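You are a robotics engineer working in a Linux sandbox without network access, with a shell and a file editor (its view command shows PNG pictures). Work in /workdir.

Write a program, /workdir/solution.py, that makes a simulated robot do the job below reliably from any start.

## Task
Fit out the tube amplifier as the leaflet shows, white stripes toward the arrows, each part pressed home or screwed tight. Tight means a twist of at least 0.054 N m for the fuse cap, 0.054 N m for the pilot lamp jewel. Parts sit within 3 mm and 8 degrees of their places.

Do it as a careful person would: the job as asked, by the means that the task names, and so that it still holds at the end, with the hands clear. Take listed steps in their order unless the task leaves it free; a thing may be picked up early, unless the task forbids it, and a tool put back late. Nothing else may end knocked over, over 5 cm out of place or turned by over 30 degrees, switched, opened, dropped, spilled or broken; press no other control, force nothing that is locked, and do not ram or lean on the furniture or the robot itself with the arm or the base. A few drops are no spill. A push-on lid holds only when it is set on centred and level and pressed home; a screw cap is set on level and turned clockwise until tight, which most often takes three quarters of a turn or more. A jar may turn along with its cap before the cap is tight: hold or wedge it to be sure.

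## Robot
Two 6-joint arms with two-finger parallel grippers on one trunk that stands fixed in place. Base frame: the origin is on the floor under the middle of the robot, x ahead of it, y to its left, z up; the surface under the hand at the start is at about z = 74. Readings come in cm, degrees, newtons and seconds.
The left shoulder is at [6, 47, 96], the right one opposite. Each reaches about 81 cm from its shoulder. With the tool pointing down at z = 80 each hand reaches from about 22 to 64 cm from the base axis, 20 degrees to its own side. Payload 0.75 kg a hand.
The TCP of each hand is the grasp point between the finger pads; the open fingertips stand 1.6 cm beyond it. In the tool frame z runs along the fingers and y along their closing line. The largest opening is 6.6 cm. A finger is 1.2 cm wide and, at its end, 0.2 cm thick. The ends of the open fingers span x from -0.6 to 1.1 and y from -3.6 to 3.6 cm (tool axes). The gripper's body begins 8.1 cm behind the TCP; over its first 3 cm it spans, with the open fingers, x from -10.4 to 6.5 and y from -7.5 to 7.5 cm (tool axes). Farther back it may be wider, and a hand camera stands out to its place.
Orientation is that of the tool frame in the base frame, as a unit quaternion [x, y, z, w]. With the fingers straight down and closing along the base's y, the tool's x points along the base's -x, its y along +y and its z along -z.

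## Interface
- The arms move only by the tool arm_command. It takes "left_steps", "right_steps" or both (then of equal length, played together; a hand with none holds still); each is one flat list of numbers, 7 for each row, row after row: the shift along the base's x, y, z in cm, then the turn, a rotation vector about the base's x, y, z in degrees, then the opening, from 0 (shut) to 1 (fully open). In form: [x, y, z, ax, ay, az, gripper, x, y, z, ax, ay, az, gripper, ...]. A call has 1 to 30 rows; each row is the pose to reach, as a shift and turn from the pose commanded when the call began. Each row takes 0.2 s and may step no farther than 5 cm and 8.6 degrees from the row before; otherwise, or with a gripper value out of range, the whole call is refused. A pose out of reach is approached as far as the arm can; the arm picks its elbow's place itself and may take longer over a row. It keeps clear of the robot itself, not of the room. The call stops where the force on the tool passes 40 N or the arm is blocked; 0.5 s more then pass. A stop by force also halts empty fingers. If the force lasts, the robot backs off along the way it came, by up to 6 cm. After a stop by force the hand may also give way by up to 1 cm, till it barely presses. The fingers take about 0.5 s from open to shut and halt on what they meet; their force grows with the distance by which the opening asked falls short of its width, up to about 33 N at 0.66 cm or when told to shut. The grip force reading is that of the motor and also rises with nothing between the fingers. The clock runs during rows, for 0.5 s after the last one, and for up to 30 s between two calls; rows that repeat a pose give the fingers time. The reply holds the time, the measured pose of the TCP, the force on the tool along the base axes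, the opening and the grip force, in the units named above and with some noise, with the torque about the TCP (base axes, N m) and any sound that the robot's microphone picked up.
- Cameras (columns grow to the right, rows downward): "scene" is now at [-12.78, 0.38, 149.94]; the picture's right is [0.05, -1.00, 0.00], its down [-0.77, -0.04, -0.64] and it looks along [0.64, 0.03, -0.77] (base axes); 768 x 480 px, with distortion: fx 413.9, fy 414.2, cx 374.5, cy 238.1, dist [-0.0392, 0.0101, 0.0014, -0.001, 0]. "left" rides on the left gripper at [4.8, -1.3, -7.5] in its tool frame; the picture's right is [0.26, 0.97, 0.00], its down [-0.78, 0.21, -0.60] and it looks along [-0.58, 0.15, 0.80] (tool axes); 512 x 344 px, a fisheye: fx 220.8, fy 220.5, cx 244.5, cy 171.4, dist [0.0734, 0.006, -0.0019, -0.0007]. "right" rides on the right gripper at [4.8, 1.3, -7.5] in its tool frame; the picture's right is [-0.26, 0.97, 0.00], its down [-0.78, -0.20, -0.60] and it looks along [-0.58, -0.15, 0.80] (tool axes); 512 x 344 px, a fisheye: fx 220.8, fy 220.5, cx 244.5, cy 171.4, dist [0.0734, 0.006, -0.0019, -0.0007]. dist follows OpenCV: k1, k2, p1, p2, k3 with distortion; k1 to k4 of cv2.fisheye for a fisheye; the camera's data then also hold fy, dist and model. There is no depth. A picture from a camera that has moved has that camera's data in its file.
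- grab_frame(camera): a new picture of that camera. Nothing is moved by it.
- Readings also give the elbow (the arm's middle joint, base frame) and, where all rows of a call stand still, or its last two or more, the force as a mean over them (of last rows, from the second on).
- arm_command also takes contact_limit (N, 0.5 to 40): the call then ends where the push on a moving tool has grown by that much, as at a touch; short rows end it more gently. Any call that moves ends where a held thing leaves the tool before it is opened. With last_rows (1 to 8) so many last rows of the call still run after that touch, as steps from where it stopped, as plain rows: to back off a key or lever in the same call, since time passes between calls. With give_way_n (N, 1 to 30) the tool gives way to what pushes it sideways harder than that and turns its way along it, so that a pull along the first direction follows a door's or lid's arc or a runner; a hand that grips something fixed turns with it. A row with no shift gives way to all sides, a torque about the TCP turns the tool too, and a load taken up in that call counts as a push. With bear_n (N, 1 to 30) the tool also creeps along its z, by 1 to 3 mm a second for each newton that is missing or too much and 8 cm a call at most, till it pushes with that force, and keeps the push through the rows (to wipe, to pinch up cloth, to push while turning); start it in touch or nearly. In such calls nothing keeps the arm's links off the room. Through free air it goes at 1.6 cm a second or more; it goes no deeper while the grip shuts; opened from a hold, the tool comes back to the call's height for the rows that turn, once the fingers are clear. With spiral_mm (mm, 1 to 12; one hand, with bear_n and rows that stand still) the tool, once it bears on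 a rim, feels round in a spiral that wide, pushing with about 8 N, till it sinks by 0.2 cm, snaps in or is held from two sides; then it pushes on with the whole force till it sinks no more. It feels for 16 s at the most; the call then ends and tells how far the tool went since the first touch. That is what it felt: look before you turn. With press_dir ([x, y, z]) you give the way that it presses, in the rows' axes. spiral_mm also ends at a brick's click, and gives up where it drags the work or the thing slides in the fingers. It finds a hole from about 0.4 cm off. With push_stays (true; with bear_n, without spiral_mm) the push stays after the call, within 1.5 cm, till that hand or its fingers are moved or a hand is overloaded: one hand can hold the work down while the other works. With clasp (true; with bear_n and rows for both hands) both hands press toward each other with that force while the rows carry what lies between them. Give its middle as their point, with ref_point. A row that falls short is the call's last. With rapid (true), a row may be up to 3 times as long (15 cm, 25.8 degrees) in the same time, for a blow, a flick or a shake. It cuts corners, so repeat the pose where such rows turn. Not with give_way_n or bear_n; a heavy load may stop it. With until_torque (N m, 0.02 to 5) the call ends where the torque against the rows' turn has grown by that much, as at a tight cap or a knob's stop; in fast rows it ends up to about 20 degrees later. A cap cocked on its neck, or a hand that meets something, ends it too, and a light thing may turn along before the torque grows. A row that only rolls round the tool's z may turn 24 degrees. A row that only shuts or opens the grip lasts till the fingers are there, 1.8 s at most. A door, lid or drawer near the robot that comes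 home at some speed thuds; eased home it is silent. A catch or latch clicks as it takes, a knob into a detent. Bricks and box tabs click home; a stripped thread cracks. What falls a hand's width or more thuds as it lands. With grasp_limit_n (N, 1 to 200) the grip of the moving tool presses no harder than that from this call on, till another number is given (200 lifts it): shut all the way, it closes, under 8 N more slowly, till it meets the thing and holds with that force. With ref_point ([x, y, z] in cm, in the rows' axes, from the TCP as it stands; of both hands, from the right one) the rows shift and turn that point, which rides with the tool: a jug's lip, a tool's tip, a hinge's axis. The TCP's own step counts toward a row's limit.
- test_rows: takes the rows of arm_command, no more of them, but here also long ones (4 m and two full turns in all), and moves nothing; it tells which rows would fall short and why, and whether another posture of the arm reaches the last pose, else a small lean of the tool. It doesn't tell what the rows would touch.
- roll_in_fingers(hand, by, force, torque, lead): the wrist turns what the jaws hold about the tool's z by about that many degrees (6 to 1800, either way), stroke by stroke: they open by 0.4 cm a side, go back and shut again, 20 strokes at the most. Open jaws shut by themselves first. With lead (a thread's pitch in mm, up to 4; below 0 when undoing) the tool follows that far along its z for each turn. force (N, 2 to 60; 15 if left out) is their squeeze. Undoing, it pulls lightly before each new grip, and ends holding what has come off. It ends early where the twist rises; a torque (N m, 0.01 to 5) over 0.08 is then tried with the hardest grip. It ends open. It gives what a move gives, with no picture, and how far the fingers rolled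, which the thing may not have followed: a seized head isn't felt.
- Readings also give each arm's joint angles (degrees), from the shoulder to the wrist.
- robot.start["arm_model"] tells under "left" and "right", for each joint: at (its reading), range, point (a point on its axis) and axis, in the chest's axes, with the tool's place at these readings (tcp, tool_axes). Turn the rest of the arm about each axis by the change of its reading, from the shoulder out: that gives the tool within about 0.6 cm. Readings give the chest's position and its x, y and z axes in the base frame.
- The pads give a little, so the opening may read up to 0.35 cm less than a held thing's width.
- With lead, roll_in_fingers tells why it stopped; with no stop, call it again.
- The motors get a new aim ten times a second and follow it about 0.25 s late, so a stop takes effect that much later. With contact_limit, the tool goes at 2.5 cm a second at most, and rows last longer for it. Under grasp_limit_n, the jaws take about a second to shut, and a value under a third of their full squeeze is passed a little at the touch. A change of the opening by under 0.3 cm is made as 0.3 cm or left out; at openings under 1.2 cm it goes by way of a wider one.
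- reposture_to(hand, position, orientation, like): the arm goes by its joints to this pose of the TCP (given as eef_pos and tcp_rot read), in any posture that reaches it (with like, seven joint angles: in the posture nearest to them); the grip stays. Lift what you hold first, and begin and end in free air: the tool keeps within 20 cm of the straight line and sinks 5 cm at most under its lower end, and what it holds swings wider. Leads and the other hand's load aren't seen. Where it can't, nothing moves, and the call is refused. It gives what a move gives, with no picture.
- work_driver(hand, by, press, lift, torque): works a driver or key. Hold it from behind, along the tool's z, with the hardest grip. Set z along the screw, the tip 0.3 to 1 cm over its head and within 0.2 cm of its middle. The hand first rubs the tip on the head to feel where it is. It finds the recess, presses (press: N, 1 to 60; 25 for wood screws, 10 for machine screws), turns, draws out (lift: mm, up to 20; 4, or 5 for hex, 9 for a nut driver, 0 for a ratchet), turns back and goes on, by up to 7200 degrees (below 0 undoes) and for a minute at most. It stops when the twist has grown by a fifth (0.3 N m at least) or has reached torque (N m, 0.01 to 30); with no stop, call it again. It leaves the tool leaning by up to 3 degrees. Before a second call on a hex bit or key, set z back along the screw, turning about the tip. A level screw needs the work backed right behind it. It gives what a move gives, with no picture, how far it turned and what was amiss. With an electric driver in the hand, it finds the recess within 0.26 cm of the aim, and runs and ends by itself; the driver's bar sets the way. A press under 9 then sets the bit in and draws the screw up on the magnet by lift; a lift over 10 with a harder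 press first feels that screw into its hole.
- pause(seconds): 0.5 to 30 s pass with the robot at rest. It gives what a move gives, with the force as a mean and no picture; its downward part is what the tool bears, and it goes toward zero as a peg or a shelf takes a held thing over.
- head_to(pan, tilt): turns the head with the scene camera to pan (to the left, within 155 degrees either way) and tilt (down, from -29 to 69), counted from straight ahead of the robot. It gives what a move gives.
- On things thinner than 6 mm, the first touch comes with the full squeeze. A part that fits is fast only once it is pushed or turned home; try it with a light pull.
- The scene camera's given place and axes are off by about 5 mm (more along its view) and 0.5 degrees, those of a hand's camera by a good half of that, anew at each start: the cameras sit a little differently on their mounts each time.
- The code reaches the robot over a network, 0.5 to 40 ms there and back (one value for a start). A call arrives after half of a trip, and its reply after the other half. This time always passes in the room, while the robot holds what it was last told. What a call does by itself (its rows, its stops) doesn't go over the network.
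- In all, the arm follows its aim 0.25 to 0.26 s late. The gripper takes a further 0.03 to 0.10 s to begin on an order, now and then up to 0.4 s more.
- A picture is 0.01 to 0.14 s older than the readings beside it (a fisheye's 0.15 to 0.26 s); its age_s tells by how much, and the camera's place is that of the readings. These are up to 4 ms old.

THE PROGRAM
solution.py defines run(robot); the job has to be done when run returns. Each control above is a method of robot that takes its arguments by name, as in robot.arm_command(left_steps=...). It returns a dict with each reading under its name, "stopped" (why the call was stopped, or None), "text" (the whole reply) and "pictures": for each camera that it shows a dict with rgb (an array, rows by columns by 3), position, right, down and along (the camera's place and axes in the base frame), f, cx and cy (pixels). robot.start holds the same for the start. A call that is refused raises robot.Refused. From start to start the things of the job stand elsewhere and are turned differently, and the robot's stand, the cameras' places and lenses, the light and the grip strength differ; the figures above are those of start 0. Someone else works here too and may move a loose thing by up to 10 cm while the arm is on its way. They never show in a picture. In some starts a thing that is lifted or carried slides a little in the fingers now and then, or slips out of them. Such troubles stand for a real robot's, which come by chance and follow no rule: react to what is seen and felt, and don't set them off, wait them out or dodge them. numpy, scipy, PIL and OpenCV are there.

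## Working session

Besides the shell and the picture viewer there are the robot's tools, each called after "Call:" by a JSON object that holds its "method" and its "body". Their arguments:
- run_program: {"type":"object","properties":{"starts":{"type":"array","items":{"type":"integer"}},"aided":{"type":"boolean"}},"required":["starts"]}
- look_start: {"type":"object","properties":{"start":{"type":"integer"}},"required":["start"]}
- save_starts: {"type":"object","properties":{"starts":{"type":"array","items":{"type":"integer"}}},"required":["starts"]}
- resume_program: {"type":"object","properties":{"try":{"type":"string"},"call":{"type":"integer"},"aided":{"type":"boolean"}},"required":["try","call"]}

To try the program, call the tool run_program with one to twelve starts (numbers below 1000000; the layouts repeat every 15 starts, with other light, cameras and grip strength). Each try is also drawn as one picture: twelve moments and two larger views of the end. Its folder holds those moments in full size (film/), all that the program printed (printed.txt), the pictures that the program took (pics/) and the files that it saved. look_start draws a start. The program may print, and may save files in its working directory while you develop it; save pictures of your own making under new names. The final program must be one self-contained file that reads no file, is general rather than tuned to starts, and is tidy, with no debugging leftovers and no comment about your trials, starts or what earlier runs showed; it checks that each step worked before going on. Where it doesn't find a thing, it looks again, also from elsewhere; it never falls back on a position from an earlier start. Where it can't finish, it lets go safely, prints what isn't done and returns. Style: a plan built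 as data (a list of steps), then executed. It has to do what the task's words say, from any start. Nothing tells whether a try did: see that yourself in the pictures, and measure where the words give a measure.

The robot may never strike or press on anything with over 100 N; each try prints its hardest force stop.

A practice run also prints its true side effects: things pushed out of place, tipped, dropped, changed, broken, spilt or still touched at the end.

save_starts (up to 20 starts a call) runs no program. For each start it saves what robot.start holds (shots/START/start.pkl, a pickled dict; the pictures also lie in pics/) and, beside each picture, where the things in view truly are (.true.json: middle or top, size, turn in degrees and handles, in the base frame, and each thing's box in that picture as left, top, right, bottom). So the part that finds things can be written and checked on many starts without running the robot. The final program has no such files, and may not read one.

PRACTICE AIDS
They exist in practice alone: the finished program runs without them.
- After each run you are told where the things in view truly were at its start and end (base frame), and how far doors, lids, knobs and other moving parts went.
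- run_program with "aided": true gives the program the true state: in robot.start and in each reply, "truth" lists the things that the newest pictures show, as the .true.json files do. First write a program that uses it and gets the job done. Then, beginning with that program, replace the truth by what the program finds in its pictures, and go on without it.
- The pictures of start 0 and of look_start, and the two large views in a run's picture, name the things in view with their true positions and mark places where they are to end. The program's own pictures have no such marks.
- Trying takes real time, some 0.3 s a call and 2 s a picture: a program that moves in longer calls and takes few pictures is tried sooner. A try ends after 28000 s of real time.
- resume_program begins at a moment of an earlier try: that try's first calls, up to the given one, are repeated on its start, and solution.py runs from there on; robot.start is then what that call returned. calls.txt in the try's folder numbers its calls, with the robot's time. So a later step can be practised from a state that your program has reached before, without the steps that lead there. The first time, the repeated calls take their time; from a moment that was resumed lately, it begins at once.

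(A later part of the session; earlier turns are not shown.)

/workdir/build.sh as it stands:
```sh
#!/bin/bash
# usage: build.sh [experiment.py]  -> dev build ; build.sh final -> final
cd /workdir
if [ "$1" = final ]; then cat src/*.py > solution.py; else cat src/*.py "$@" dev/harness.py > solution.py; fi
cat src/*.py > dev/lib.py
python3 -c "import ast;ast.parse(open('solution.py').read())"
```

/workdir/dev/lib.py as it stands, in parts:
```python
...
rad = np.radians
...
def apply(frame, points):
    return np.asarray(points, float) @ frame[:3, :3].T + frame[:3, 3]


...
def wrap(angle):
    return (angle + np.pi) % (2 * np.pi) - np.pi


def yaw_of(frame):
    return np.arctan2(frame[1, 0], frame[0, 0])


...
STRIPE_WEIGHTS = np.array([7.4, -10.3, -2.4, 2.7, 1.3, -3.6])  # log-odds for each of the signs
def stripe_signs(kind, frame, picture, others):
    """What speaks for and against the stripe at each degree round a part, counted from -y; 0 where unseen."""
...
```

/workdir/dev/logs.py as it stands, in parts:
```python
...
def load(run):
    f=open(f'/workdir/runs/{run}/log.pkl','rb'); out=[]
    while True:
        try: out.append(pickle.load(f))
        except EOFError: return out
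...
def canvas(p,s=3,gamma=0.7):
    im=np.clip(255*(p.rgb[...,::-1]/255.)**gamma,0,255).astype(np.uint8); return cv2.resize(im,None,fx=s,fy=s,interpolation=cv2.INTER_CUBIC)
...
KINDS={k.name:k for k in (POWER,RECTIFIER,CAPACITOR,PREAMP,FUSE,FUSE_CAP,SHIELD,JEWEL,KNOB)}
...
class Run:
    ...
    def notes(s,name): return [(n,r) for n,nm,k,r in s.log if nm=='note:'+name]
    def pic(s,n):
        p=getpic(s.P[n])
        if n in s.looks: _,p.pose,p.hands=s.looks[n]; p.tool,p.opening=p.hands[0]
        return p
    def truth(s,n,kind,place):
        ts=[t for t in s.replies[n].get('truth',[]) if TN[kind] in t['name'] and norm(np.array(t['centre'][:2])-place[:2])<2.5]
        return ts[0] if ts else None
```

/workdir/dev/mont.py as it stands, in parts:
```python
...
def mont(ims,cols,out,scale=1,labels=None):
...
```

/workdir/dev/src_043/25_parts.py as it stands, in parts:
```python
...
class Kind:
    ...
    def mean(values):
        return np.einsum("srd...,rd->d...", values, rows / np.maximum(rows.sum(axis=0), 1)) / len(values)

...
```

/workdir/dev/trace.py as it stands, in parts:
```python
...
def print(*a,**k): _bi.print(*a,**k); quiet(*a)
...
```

View /workdir/v/a.png

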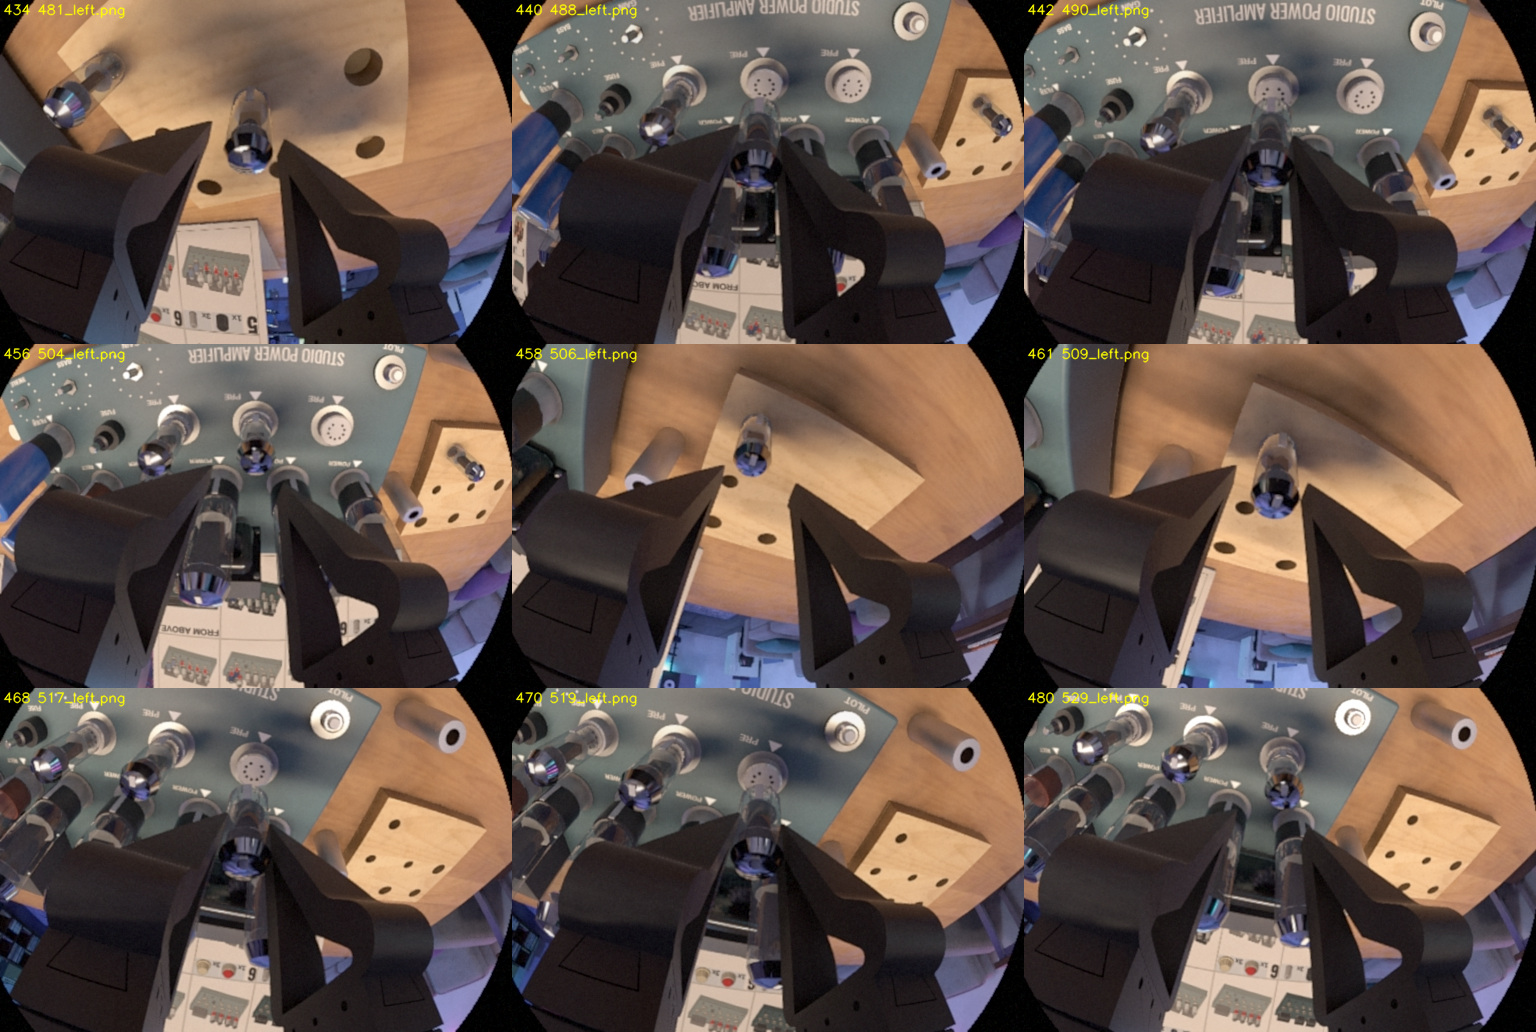

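```bash
cd /workdir && cat > dev/t57.py <<'EOF'
from logs import *
d='/workdir/runs/043_start147/pics/'
ims=[];lab=[]
for n,(u,v) in (('481',(250,120)),('488',(248,135)),('490',(248,135)),('504',(257,90)),('506',(243,100)),('509',(252,125)),('517',(248,135)),('519',(248,135)),('529',(258,85)),):
    im=canvas(NS(rgb=cv2.imread(d+n+'_left.png')[...,::-1].astype(float)),5,0.75)
    ims.append(im[5*(v-50):5*(v+50),5*(u-32):5*(u+32)]); lab.append(n)
mont(ims,5,'/workdir/v/a.png',labels=lab)
EOF
cd dev; python3 t57.py
```

```text
(no output)
```

View /workdir/v/a.png

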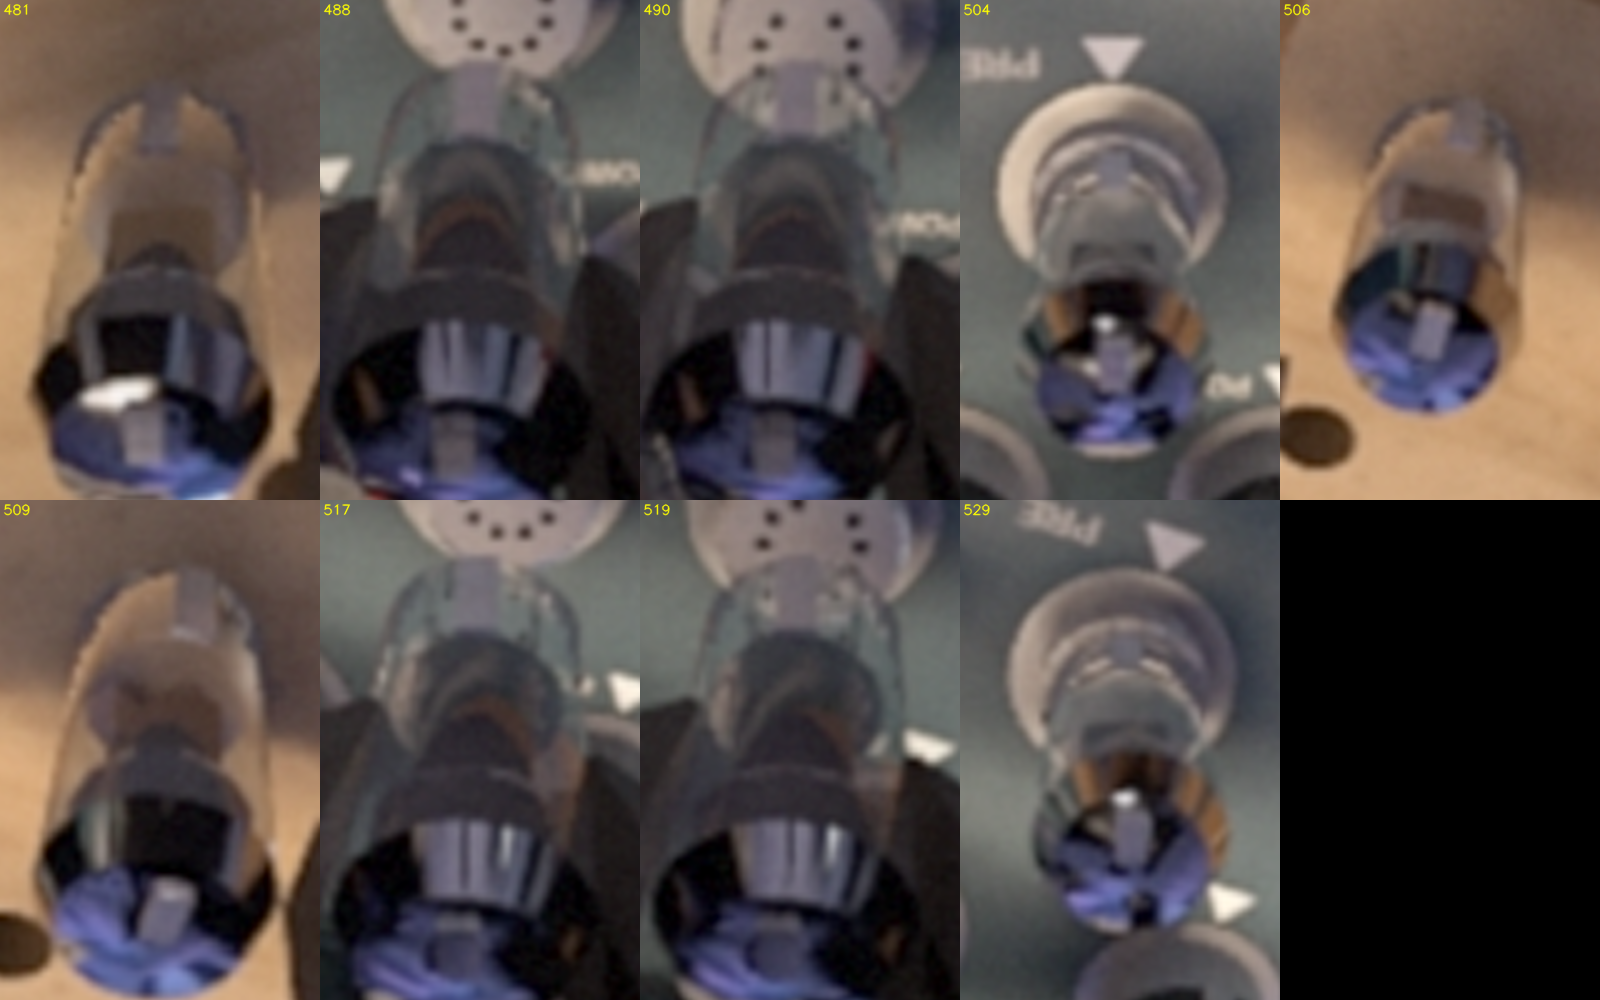

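```bash
cd /workdir && cat dev/t25.py; ls runs | sed 's/_start.*//' | uniq -c | tail -28 | tr '\n' ' '; df -h /workdir | tail -1; sed -n '/^def hidden_by/,/^def edges_of/p' src/25_parts.py | head -60; sed -n '/^def blindness/,/^def /p' src/60_planning.py; grep -n "STRIPE_WIDTH =\|stripe=" src/25_parts.py
```

```text
from ds import *
import pickle
from scipy.optimize import minimize
def train(D,cols,show=True):
    X=np.array([d.X[:,cols] for d in D]); a=np.arange(360); true=np.array([d.true for d in D]); T=abs((a-true[:,None]+180)%360-180)<=4
    def loss(w):
        E=np.exp(np.clip(X@w,-30,30)); return -np.mean(np.log(0.01/360+(E*T).sum(1)/9/E.sum(1)))+2e-4*w@w
    r=minimize(loss,np.zeros(len(cols))); report(D,np.eye(D[0].X.shape[1])[:,cols]@r.x,r.fun); return r.x
def report(D,w,l=0):
    s=np.array([d.X@w for d in D]); true=np.array([d.true for d in D]); top=s.max(1); err=(s.argmax(1)-true+180)%360-180; good=abs(err)<8
    vis=np.array([d.X[(round(d.true)+np.arange(-3,4))%360,-1].all() for d in D])
    print('loss %.3f'%l,w.round(1),'vis',vis.sum(),'top1',(good&vis).sum(),'true pct',np.percentile(top[good],[10,25,50,75]).round(1),'false',np.sort(top[~good])[-4:].round(1),'err %.1f sd %.1f'%(err[good].mean(),err[good].std()))
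if __name__=='__main__':
    D=stripe_data(sys.argv[1:] or ['022_start45','022_start49','022_start55','022_start54'],[PREAMP,POWER,RECTIFIER,CAPACITOR])
    for d in D: d.X=stripe_signs(d.kind,d.frame,d.pic,d.others); d.true=np.degrees(wrap(d.yaw-yaw_of(d.frame))); d.pic=None; d.kind=d.kind.name; d.others=None
    pickle.dump(D,open('/tmp/D3.pkl','wb'))
    for sel in (['preamp tube'],['power tube'],['rectifier'],['capacitor'],['power tube','rectifier','capacitor']):
        E=[d for d in D if d.kind in sel]; print(sel,len(E)); train(E,[0,1,2,3,5]); train(E,[0,1,2,3,4,5]); train(E,[4,5])
    w=train(D,[0,1,2,3,4,5])
    for k in ('preamp tube','power tube','rectifier','capacitor'): report([d for d in D if d.kind==k],w)
      8 027       1 028       1 029       1 030       1 031       8 032       3 033       8 034       8 035      12 036       6 037       6 038      12 039      12 040      12 042      12 043       1 044       1 045       1 046       1 047       1 048       1 049       1 050       1 051       1 052       1 053       1 054       1 055 /dev/vda        252G  7.1G   75G   9% /
def hidden_by(picture, points, others):
    """Which points may be hidden by fingers or by other parts."""
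    hidden = np.zeros(points.shape[:-1], bool)
    for tool, opening in picture.hands:
        hidden |= behind_fingers(picture, points, tool, opening)
    for other in others:
        local, eye = apply(inverse(other.frame), points), apply(inverse(other.frame), picture.pose[:3, 3])
        way = eye - local
        share = -np.sum(local[..., :2] * way[..., :2], axis=-1) / np.sum(way[..., :2] ** 2, axis=-1)
        for slack in np.array([-0.7, 0, 0.7]) * other.kind.radius / np.hypot(eye[0], eye[1]):
            hidden |= within(other.kind.hull, local + np.clip(share + slack, 0, 1)[..., None] * way, 0.1)
    return hidden


def blindness(arm, seat):
    """The costs of the headings from which the hand's camera sees the stripe of a part in this seat badly."""
    aslant = abs(wrap(HEADINGS + arm.sign * rad(10) - yaw_of(seat) - np.pi / 2))
    return np.clip((aslant - rad(36)) / rad(11), 0, 2.5) ** 2


def stroke_end(arm, room, grip, foot, way):
63:    stripe=(1.69, 1.7, 3.0))
71:    stripe=(1.69, 1.7, 3.0))
76:    stripe=(1.74, 1.7, 7.0), rocks=True)
82:    stripe=(1.09, 0.95, 2.05))
294:STRIPE_WIDTH = 0.41
```

```bash
cd /workdir && cat > dev/t58.py <<'EOF'
# collect all sightings of stripes in hand / at the check, with truth
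from logs import *
from multiprocessing import Pool
def one(run):
    cv2.setNumThreads(1); R=Run(run); out=[]; took=None; lastview=None
    stripes=dict(R.notes('stripe'))
    for n,nm,k,r in R.log:
        if nm=='note:locate': took=n
        if nm not in('note:view','note:check') : continue
        kind=KINDS[r[0]]
        if not kind.stripe or n not in R.P: continue
        if nm=='note:view':
            if n not in stripes: continue
            _,frame,turn,oth=stripes[n]; lastview=oth
        else: frame=r[1]; oth=lastview; turn=np.eye(4)
        t=R.truth(n,kind,apply(frame,[0,0,kind.height/2]))
        if not t: continue
        p=R.pic(n); others=[NS(kind=KINDS[a],frame=f) for a,f in oth]
        X=stripe_signs(kind,frame,p,others)
        out.append(dict(run=run,n=n,what=nm[5:],took=took,kind=kind.name,frame=frame,X=X.astype(np.float32),true=np.degrees(wrap(rad(t['yaw'])-yaw_of(frame))),turn=np.degrees(yaw_of(turn)),oth=oth))
    return out
if __name__=='__main__':
    runs=[os.path.basename(r) for p in sys.argv[1:] for r in sorted(glob.glob(f'/workdir/runs/{p}_*'))]
    with Pool(2) as P: D=sum(P.map(one,runs),[])
    pickle.dump(D,open('/tmp/S.pkl','wb')); print(len(D))
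EOF
cat > dev/t59.py <<'EOF'
from logs import *
D=pickle.load(open('/tmp/S.pkl','rb'))
def odds(X):
    o=maximum_filter1d(X@STRIPE_WEIGHTS,5,mode='wrap'); return gaussian_filter(np.maximum(o,-3),1.5,mode='wrap')
a=(np.arange(360)+180)%360-180
for what in('view','check'):
  for k in('preamp tube','power tube','rectifier','capacitor'):
    E=[d for d in D if d['kind']==k and d['what']==what]
    if not E: continue
    at=[];oth=[];err=[]
    for d in E:
        o=odds(d['X']); off=(a-d['true']+180)%360-180
        at.append(o[abs(off)<=4].max()); oth.append(o[(abs(off)>=10)&(abs(off)<=40)].max()); err.append(d['true']-d['turn'])
    at,oth,err=map(np.array,(at,oth,err))
    print(what,k,len(E),'true odds pct1,5,25,50',np.percentile(at,[1,5,25,50]).round(1),'false max',np.sort(oth)[-4:].round(1),'false-true',np.sort(oth-at)[-6:].round(1),'|err| top',np.sort(abs(err))[-5:].round(0),'|true| top',np.sort([abs(d['true']) for d in E])[-6:].round(0))
EOF
cd dev; OMP_NUM_THREADS=1 python3 t58.py 034 035 036 037 038 039 && python3 t59.py
```

```text
1271
view preamp tube 222 true odds pct1,5,25,50 [4.7 5.8 8.2 9.4] false max [6.  6.1 6.2 8.1] false-true [-3.  -2.8 -2.7 -2.6 -2.  -1.7] |err| top [3. 3. 4. 4. 5.] |true| top [ 7.  9. 10. 11. 15. 17.]
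view power tube 324 true odds pct1,5,25,50 [ 0.   1.6 10.1 11.5] false max [7.1 7.2 7.3 7.4] false-true [1.3 1.5 1.9 3.7 3.8 5.6] |err| top [5. 5. 6. 6. 9.] |true| top [5. 5. 6. 7. 7. 8.]
view rectifier 74 true odds pct1,5,25,50 [ 0.   0.  10.  11.3] false max [4.8 5.2 5.4 6.7] false-true [0.  0.  0.  0.  0.5 1.1] |err| top [2. 4. 4. 4. 5.] |true| top [3. 4. 4. 4. 4. 5.]
view capacitor 229 true odds pct1,5,25,50 [0.  7.  8.9 9.8] false max [5.1 5.1 5.5 5.9] false-true [-2.4 -2.1  1.1  1.3  2.2  2.6] |err| top [2. 2. 2. 2. 2.] |true| top [2. 2. 3. 3. 3. 5.]
check preamp tube 119 true odds pct1,5,25,50 [3.3 4.3 5.4 6.3] false max [3.4 3.5 3.6 4.4] false-true [-2.5 -2.4 -2.4 -2.2 -2.  -1.8] |err| top [3. 3. 3. 3. 5.] |true| top [2. 3. 3. 3. 3. 5.]
check power tube 160 true odds pct1,5,25,50 [0.  0.  0.  6.3] false max [4.7 4.9 5.4 5.4] false-true [1.8 1.9 3.3 3.5 3.6 3.8] |err| top [3. 3. 3. 5. 6.] |true| top [3. 3. 3. 3. 5. 6.]
check rectifier 40 true odds pct1,5,25,50 [0.  0.  0.  9.2] false max [5.  5.1 5.3 6.1] false-true [0.  0.  0.  0.1 0.3 5.1] |err| top [2. 2. 3. 4. 5.] |true| top [1. 2. 2. 3. 4. 5.]
check capacitor 103 true odds pct1,5,25,50 [3.2 6.8 8.2 9.1] false max [3.9 4.  4.3 4.7] false-true [-4.6 -4.4 -4.1 -1.7 -1.   0.7] |err| top [3. 3. 4. 4. 4.] |true| top [3. 3. 3. 4. 4. 4.]
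```

```bash
cd /workdir && sed -n '468,481p' runs/043_start147/calls.txt | tr '\n' ';'; cat > dev/probe2.py <<'EOF'
import numpy as np
def show(robot,tag,r):
    T=robot.grab_frame(camera="left")["truth"]
    print(tag,r["left_opening"],r["left_wrist_force"],r["left_moment"],r["left_eef_pos"],r["stopped"],[l for l in r["text"].split("\n") if "heard" in l],[(t["centre"],t["yaw"],t["tilt"]) for t in T if "preamp" in t["name"] and t["centre"][1]>8])
def run(robot):
    show(robot,"start",robot.start)
    for i in range(4):
        show(robot,"turn",robot.arm_command(left_steps=[0,0,0,0,0,-3,0, 0,0,0,0,0,-6,0, 0,0,0,0,0,-6,0]))
    show(robot,"open",robot.arm_command(left_steps=[0,0,0,0,0,0,0.55]*4))
    show(robot,"shut",robot.arm_command(left_steps=[0,0,0,0,0,0,0]*4))
    for i in range(8):
        show(robot,"pull",robot.arm_command(left_steps=[0,0,0.25,0,0,0,0, 0,0,0.5,0,0,0,0, 0,0,0.5,0,0,0,0]))
EOF
cp dev/probe2.py solution.py
```

```text
468 732.1 s grab_frame;469 734.0 s arm_command;470 734.0 s grab_frame;471 735.2 s arm_command;472 736.4 s arm_command;473 737.5 s arm_command;474 738.7 s arm_command;475 740.0 s arm_command;476 741.4 s arm_command;477 742.5 s arm_command;478 744.1 s arm_command;479 746.8 s arm_command;480 746.8 s grab_frame;481 753.0 s arm_command;
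```

Call:
{"method": "resume_program", "body": {"try": "043_start147", "call": 477, "aided": true}}

```text
start 147: the program ran to its end; ended at 760 s after 29 calls; force stops 0; side effects: ta pre2 is still touched; picture: runs/056_start147/film.png
truly, at the start (base frame, cm): amplifier chassis middle [46.8, -1.3, 80.1], turned -96.0 degrees; power tube middle [58.4, 40.6, 80.2], turned -69.0 degrees; power tube middle [58.5, 34.2, 80.2], turned -124.0 degrees; power tube middle [58.7, 27.8, 80.2], turned -89.0 degrees; power tube middle [52.4, 40.5, 80.2], turned -34.0 degrees; rectifier tube middle [65.6, -33.4, 81.0], turned -123.0 degrees; plug-in capacitor middle [66.6, -26.6, 79.2], turned -68.0 degrees; plug-in capacitor middle [64.7, -39.5, 79.2], turned -148.0 degrees; preamp tube middle [52.5, 34.1, 78.3], turned -109.0 degrees; tube shield middle [37.1, 23.4, 77.1], turned -67.0 degrees; control knob middle [52.1, -26.2, 75.0], turned -105.0 degrees; preamp tube middle [52.7, 27.7, 78.3], turned -49.0 degrees; tube shield middle [28.6, 21.1, 77.1], turned -91.0 degrees; control knob middle [38.8, -24.2, 75.0], turned -74.0 degrees; preamp tube middle [47.1, 27.5, 78.3], turned -79.0 degrees; tube shield middle [53.1, 21.2, 77.1], turned -73.0 degrees
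truly, at the end (base frame, cm): amplifier chassis middle [46.8, -1.3, 80.1], turned -96.0 degrees; glass fuse middle [41.6, -6.6, 81.2], turned -112.0 degrees; power tube middle [48.6, 7.3, 85.3], turned -96.0 degrees; power tube middle [47.3, -4.3, 85.3], turned -96.0 degrees; power tube middle [47.9, 1.5, 85.3], turned -98.0 degrees; power tube middle [49.2, 13.0, 85.3], turned -95.0 degrees; rectifier tube middle [46.7, -10.0, 86.0], turned -98.0 degrees; plug-in capacitor middle [40.9, -12.9, 84.3], turned -98.0 degrees; plug-in capacitor middle [46.0, -15.8, 84.3], turned -98.0 degrees; preamp tube middle [42.9, 5.0, 82.7], turned -96.0 degrees; tube shield middle [37.1, 23.4, 77.1], turned -67.0 degrees; control knob middle [52.1, -26.2, 75.0], turned -105.0 degrees; preamp tube middle [42.3, -0.8, 82.7], turned -98.0 degrees; tube shield middle [28.6, 21.1, 77.1], turned -91.0 degrees; control knob middle [38.8, -24.2, 75.0], turned -74.0 degrees; preamp tube middle [43.4, 10.8, 85.4], turned -77.0 degrees
start 1.92 [-15.7, 18.0, -3.7] [-0.39, -0.45, -0.11] [43.58, 9.93, 84.56] None [] [([43.6, 10.7, 82.7], -78.0, 1)]
turn 1.92 [4.0, -6.2, 6.4] [0.54, 0.38, 0.52] [43.67, 9.94, 84.54] None [] [([43.6, 10.7, 82.7], -78.0, 1)]
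turn 1.96 [4.9, -6.1, 5.3] [0.5, 0.34, 0.43] [43.67, 9.95, 84.5] None [] [([43.5, 10.7, 82.7], -78.0, 0)]
turn 1.96 [6.5, -8.2, 4.7] [0.52, 0.37, 0.28] [43.72, 9.91, 84.49] None [] [([43.5, 10.7, 82.7], -78.0, 0)]
turn 1.92 [7.0, -7.6, 4.5] [0.73, 0.29, 0.27] [43.79, 9.86, 84.48] None [] [([43.5, 10.8, 82.7], -78.0, 0)]
open 3.63 [1.5, -0.9, -0.2] [0.21, 0.12, 0.02] [43.79, 9.81, 84.52] None [] [([43.5, 10.7, 82.7], -78.0, 0)]
shut 1.92 [5.4, -4.5, -0.5] [0.27, 0.28, 0.04] [43.81, 9.83, 84.52] None [] [([43.5, 10.7, 82.7], -78.0, 0)]
pull 1.92 [1.5, -2.1, -7.4] [-0.45, -0.39, -0.08] [43.79, 9.83, 84.53] None [] [([43.5, 10.7, 82.7], -78.0, 0)]
pull 1.92 [-4.0, 3.2, -14.9] [-0.55, -0.62, -0.09] [43.77, 9.84, 84.54] None [] [([43.5, 10.7, 82.7], -78.0, 0)]
pull 1.92 [1.9, -1.6, -8.2] [-0.38, -0.43, -0.05] [43.8, 9.89, 84.96] None ['heard: pop'] [([43.5, 10.8, 83.2], -77.0, 1)]
pull 1.92 [0.1, -0.3, -7.8] [-0.21, -0.32, -0.03] [43.66, 10.05, 85.23] None [] [([43.3, 10.9, 83.5], -77.0, 1)]
pull 1.92 [-0.2, 0.2, -8.1] [-0.21, -0.29, -0.03] [43.71, 9.96, 85.69] None [] [([43.4, 10.9, 83.9], -77.0, 1)]
pull 1.92 [2.9, -2.4, -7.6] [-0.25, -0.31, -0.06] [43.69, 9.94, 86.21] None [] [([43.4, 10.9, 84.4], -77.0, 1)]
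pull 1.92 [0.8, 0.2, -8.1] [-0.28, -0.31, -0.01] [43.73, 9.93, 86.6] None [] [([43.4, 10.8, 84.8], -77.0, 1)]
pull 1.92 [0.2, -0.2, -7.5] [-0.28, -0.33, -0.03] [43.75, 9.9, 87.16] None [] [([43.4, 10.8, 85.4], -77.0, 1)]
```

```bash
cd /workdir && cp dev/solution_043.py solution.py
```

```text
(no output)
```

```bash
cd /workdir && sed -n '1,50p' src/25_parts.py; grep -n "^FUSE\|fastening" src/25_parts.py; cat > dev/t60.py <<'EOF'
from logs import *
D=pickle.load(open('/tmp/S.pkl','rb'))
def odds(X):
    o=maximum_filter1d(X@STRIPE_WEIGHTS,5,mode='wrap'); return gaussian_filter(np.maximum(o,-3),1.5,mode='wrap')
a=(np.arange(360)+180)%360-180
base=20*np.exp(-0.5*(a/5.)**4)-6
def est(o,sig,cap,shift):
    p=np.roll(base,shift)
    o=o+np.max([np.roll(p,t)-min(0.5*(t/sig)**2,cap) for t in range(-40,41)],axis=0)
    near=np.argmax(o+0.01*gaussian_filter(o,25,mode='wrap'))+np.arange(-9,10)
    return (np.average(near,weights=np.exp(o[near%360]/3))+180)%360-180
for k in('preamp tube','power tube','rectifier','capacitor'):
    E=[d for d in D if d['kind']==k and (d['what']=='view' or k=='preamp tube')]; O=[odds(d['X']) for d in E]
    for sig,cap in((4,99),(4,8),(6,8),(10,8),(14,8),(20,8)):
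        s=f'{k} sig {sig} cap {cap}:'
        for sh in(0,-12,20,-30):
            e=np.array([est(o,sig,cap,round(d['true'])+sh)-d['true'] for o,d in zip(O,E)]); s+='  off%d: sd %.1f max %.0f bad %d'%(sh,np.sqrt(np.mean(e**2)),abs(e).max(),(abs(e)>7).sum())
        print(s)
EOF
cd dev; python3 t60.py
```

```text
# ---------------------------------------------------------------- the parts
# A part's frame lies at its foot, z along its axis; its stripe faces -y.

@dataclass(eq=False)
class Kind:
    """A kind of part. Outlines and rings are lists of (radius, height over the foot)."""
    name: str
    hull: list  # its outline
    rings: list  # the circles that show as edges
    solids: list  # the outlines of what is opaque; None if all of it is
    probe: tuple  # log-colour weights, and points on and beside it: (across, away, up) as a camera sees it
    stand: float  # the height of its foot before it is fitted
    grips: tuple  # the heights at which it may be gripped
    rim: float  # the height of its foot over the top plate where it first meets its seat,
    home: float  # and where it is home
    clarity: float  # how well its edges fit in a good picture
    stripe: tuple = None  # radius, lower and upper end
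    fastening: str = "snap"
    short: float = 0.0  # how far over home it is set down, to drop or to be screwed the rest of the way
    lean: float = rad(20)  # the lean of the hand that suits it best
    tint: tuple = None  # the colour weights in which its edges show, if not in plain colour
    hole: float = 0.0  # the radius of its hole in the rack, if that shows round it
    rocks: bool = False  # whether it can still be tilted when it is home

    @property
    def height(self):
        return self.hull[-1][1]

    @property
    def radius(self):
        return max(radius for radius, _ in self.hull)

    def radius_at(self, height):
        radii, heights = np.array(self.hull).T
        return np.interp(height, heights + 1e-6 * np.arange(len(heights)), radii)


def circle(radius, height, count=8):
    angles = 2 * np.pi * np.arange(count) / count
    return [(radius * np.cos(angle), radius * np.sin(angle), height) for angle in angles]


def blob(weights, radius, clear, height):
    return weights, circle(radius, height, 4) + [(0, 0, height)], circle(clear, height)


def column(weights, radius, clear, heights):
    on = [(x, 0, z) for x in (-radius, radius) for z in heights]
    return weights, on, [(x, 0, heights[0]) for x in (-clear, clear)] + [(x, -clear, heights[0] - 1) for x in (-1, 1)]

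18:    fastening: str = "snap"
83:FUSE = Kind(
86:    blob(DARK, 0.1, 1.3, 2.0), stand=74.4, grips=(2.85,), rim=2.1, home=0.0, clarity=0.65, fastening="loose",
88:FUSE_CAP = Kind(
91:    stand=TABLE_Z, grips=(1.8,), rim=2.1, home=1.16, clarity=0.75, fastening="screw", short=0.19, lean=0.0)
98:    blob(RED, 0.35, 1.8, 1.45), stand=TABLE_Z, grips=(0.8,), rim=1.1, home=0.43, clarity=0.5, fastening="screw",
preamp tube sig 4 cap 99:  off0: sd 1.0 max 5 bad 0  off-12: sd 2.9 max 18 bad 2  off20: sd 16.7 max 27 bad 213  off-30: sd 28.1 max 40 bad 341
preamp tube sig 4 cap 8:  off0: sd 1.0 max 5 bad 0  off-12: sd 2.9 max 18 bad 2  off20: sd 15.5 max 27 bad 186  off-30: sd 22.5 max 40 bad 216
preamp tube sig 6 cap 8:  off0: sd 1.1 max 5 bad 0  off-12: sd 1.8 max 6 bad 0  off20: sd 5.6 max 24 bad 20  off-30: sd 23.4 max 43 bad 243
preamp tube sig 10 cap 8:  off0: sd 1.2 max 6 bad 0  off-12: sd 1.4 max 6 bad 0  off20: sd 1.4 max 5 bad 0  off-30: sd 8.2 max 45 bad 22
preamp tube sig 14 cap 8:  off0: sd 1.2 max 6 bad 0  off-12: sd 1.3 max 6 bad 0  off20: sd 1.2 max 5 bad 0  off-30: sd 2.3 max 23 bad 2
preamp tube sig 20 cap 8:  off0: sd 1.2 max 6 bad 0  off-12: sd 1.2 max 6 bad 0  off20: sd 1.2 max 6 bad 0  off-30: sd 1.3 max 6 bad 0
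power tube sig 4 cap 99:  off0: sd 1.3 max 8 bad 1  off-12: sd 4.2 max 17 bad 29  off20: sd 11.4 max 21 bad 110  off-30: sd 30.5 max 37 bad 324
power tube sig 4 cap 8:  off0: sd 1.3 max 8 bad 1  off-12: sd 4.2 max 17 bad 29  off20: sd 9.0 max 21 bad 68  off-30: sd 18.8 max 37 bad 120
power tube sig 6 cap 8:  off0: sd 1.5 max 10 bad 1  off-12: sd 3.8 max 19 bad 22  off20: sd 5.3 max 20 bad 27  off-30: sd 19.2 max 39 bad 130
power tube sig 10 cap 8:  off0: sd 1.9 max 17 bad 5  off-12: sd 3.7 max 22 bad 17  off20: sd 4.1 max 20 bad 18  off-30: sd 9.4 max 44 bad 32
power tube sig 14 cap 8:  off0: sd 2.5 max 20 bad 9  off-12: sd 4.2 max 39 bad 17  off20: sd 3.8 max 20 bad 15  off-30: sd 9.3 max 59 bad 23
power tube sig 20 cap 8:  off0: sd 3.4 max 38 bad 9  off-12: sd 4.4 max 40 bad 17  off20: sd 3.8 max 20 bad 15  off-30: sd 9.6 max 63 bad 18
rectifier sig 4 cap 99:  off0: sd 0.7 max 2 bad 0  off-12: sd 3.8 max 14 bad 6  off20: sd 15.6 max 26 bad 44  off-30: sd 28.4 max 32 bad 74
rectifier sig 4 cap 8:  off0: sd 0.7 max 2 bad 0  off-12: sd 3.8 max 14 bad 6  off20: sd 12.5 max 26 bad 28  off-30: sd 8.9 max 30 bad 7
rectifier sig 6 cap 8:  off0: sd 0.7 max 2 bad 0  off-12: sd 3.8 max 16 bad 6  off20: sd 6.3 max 20 bad 7  off-30: sd 9.3 max 30 bad 8
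rectifier sig 10 cap 8:  off0: sd 0.8 max 2 bad 0  off-12: sd 3.8 max 16 bad 6  off20: sd 5.8 max 20 bad 6  off-30: sd 8.1 max 30 bad 6
rectifier sig 14 cap 8:  off0: sd 2.5 max 16 bad 2  off-12: sd 3.8 max 17 bad 6  off20: sd 5.8 max 20 bad 6  off-30: sd 7.6 max 30 bad 6
rectifier sig 20 cap 8:  off0: sd 2.5 max 16 bad 2  off-12: sd 3.9 max 17 bad 6  off20: sd 5.8 max 20 bad 6  off-30: sd 7.5 max 30 bad 6
capacitor sig 4 cap 99:  off0: sd 0.7 max 2 bad 0  off-12: sd 2.9 max 16 bad 6  off20: sd 16.3 max 22 bad 182  off-30: sd 28.8 max 36 bad 229
capacitor sig 4 cap 8:  off0: sd 0.7 max 2 bad 0  off-12: sd 2.9 max 16 bad 6  off20: sd 13.8 max 22 bad 130  off-30: sd 13.1 max 34 bad 46
capacitor sig 6 cap 8:  off0: sd 0.7 max 2 bad 0  off-12: sd 2.3 max 16 bad 4  off20: sd 3.9 max 22 bad 7  off-30: sd 13.6 max 42 bad 52
capacitor sig 10 cap 8:  off0: sd 1.8 max 16 bad 3  off-12: sd 2.5 max 22 bad 4  off20: sd 2.8 max 20 bad 4  off-30: sd 5.4 max 35 bad 10
capacitor sig 14 cap 8:  off0: sd 2.0 max 16 bad 3  off-12: sd 2.7 max 22 bad 4  off20: sd 2.8 max 20 bad 4  off-30: sd 4.5 max 44 bad 5
capacitor sig 20 cap 8:  off0: sd 2.6 max 22 bad 4  off-12: sd 2.8 max 23 bad 4  off20: sd 2.6 max 20 bad 4  off-30: sd 4.4 max 54 bad 4
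```

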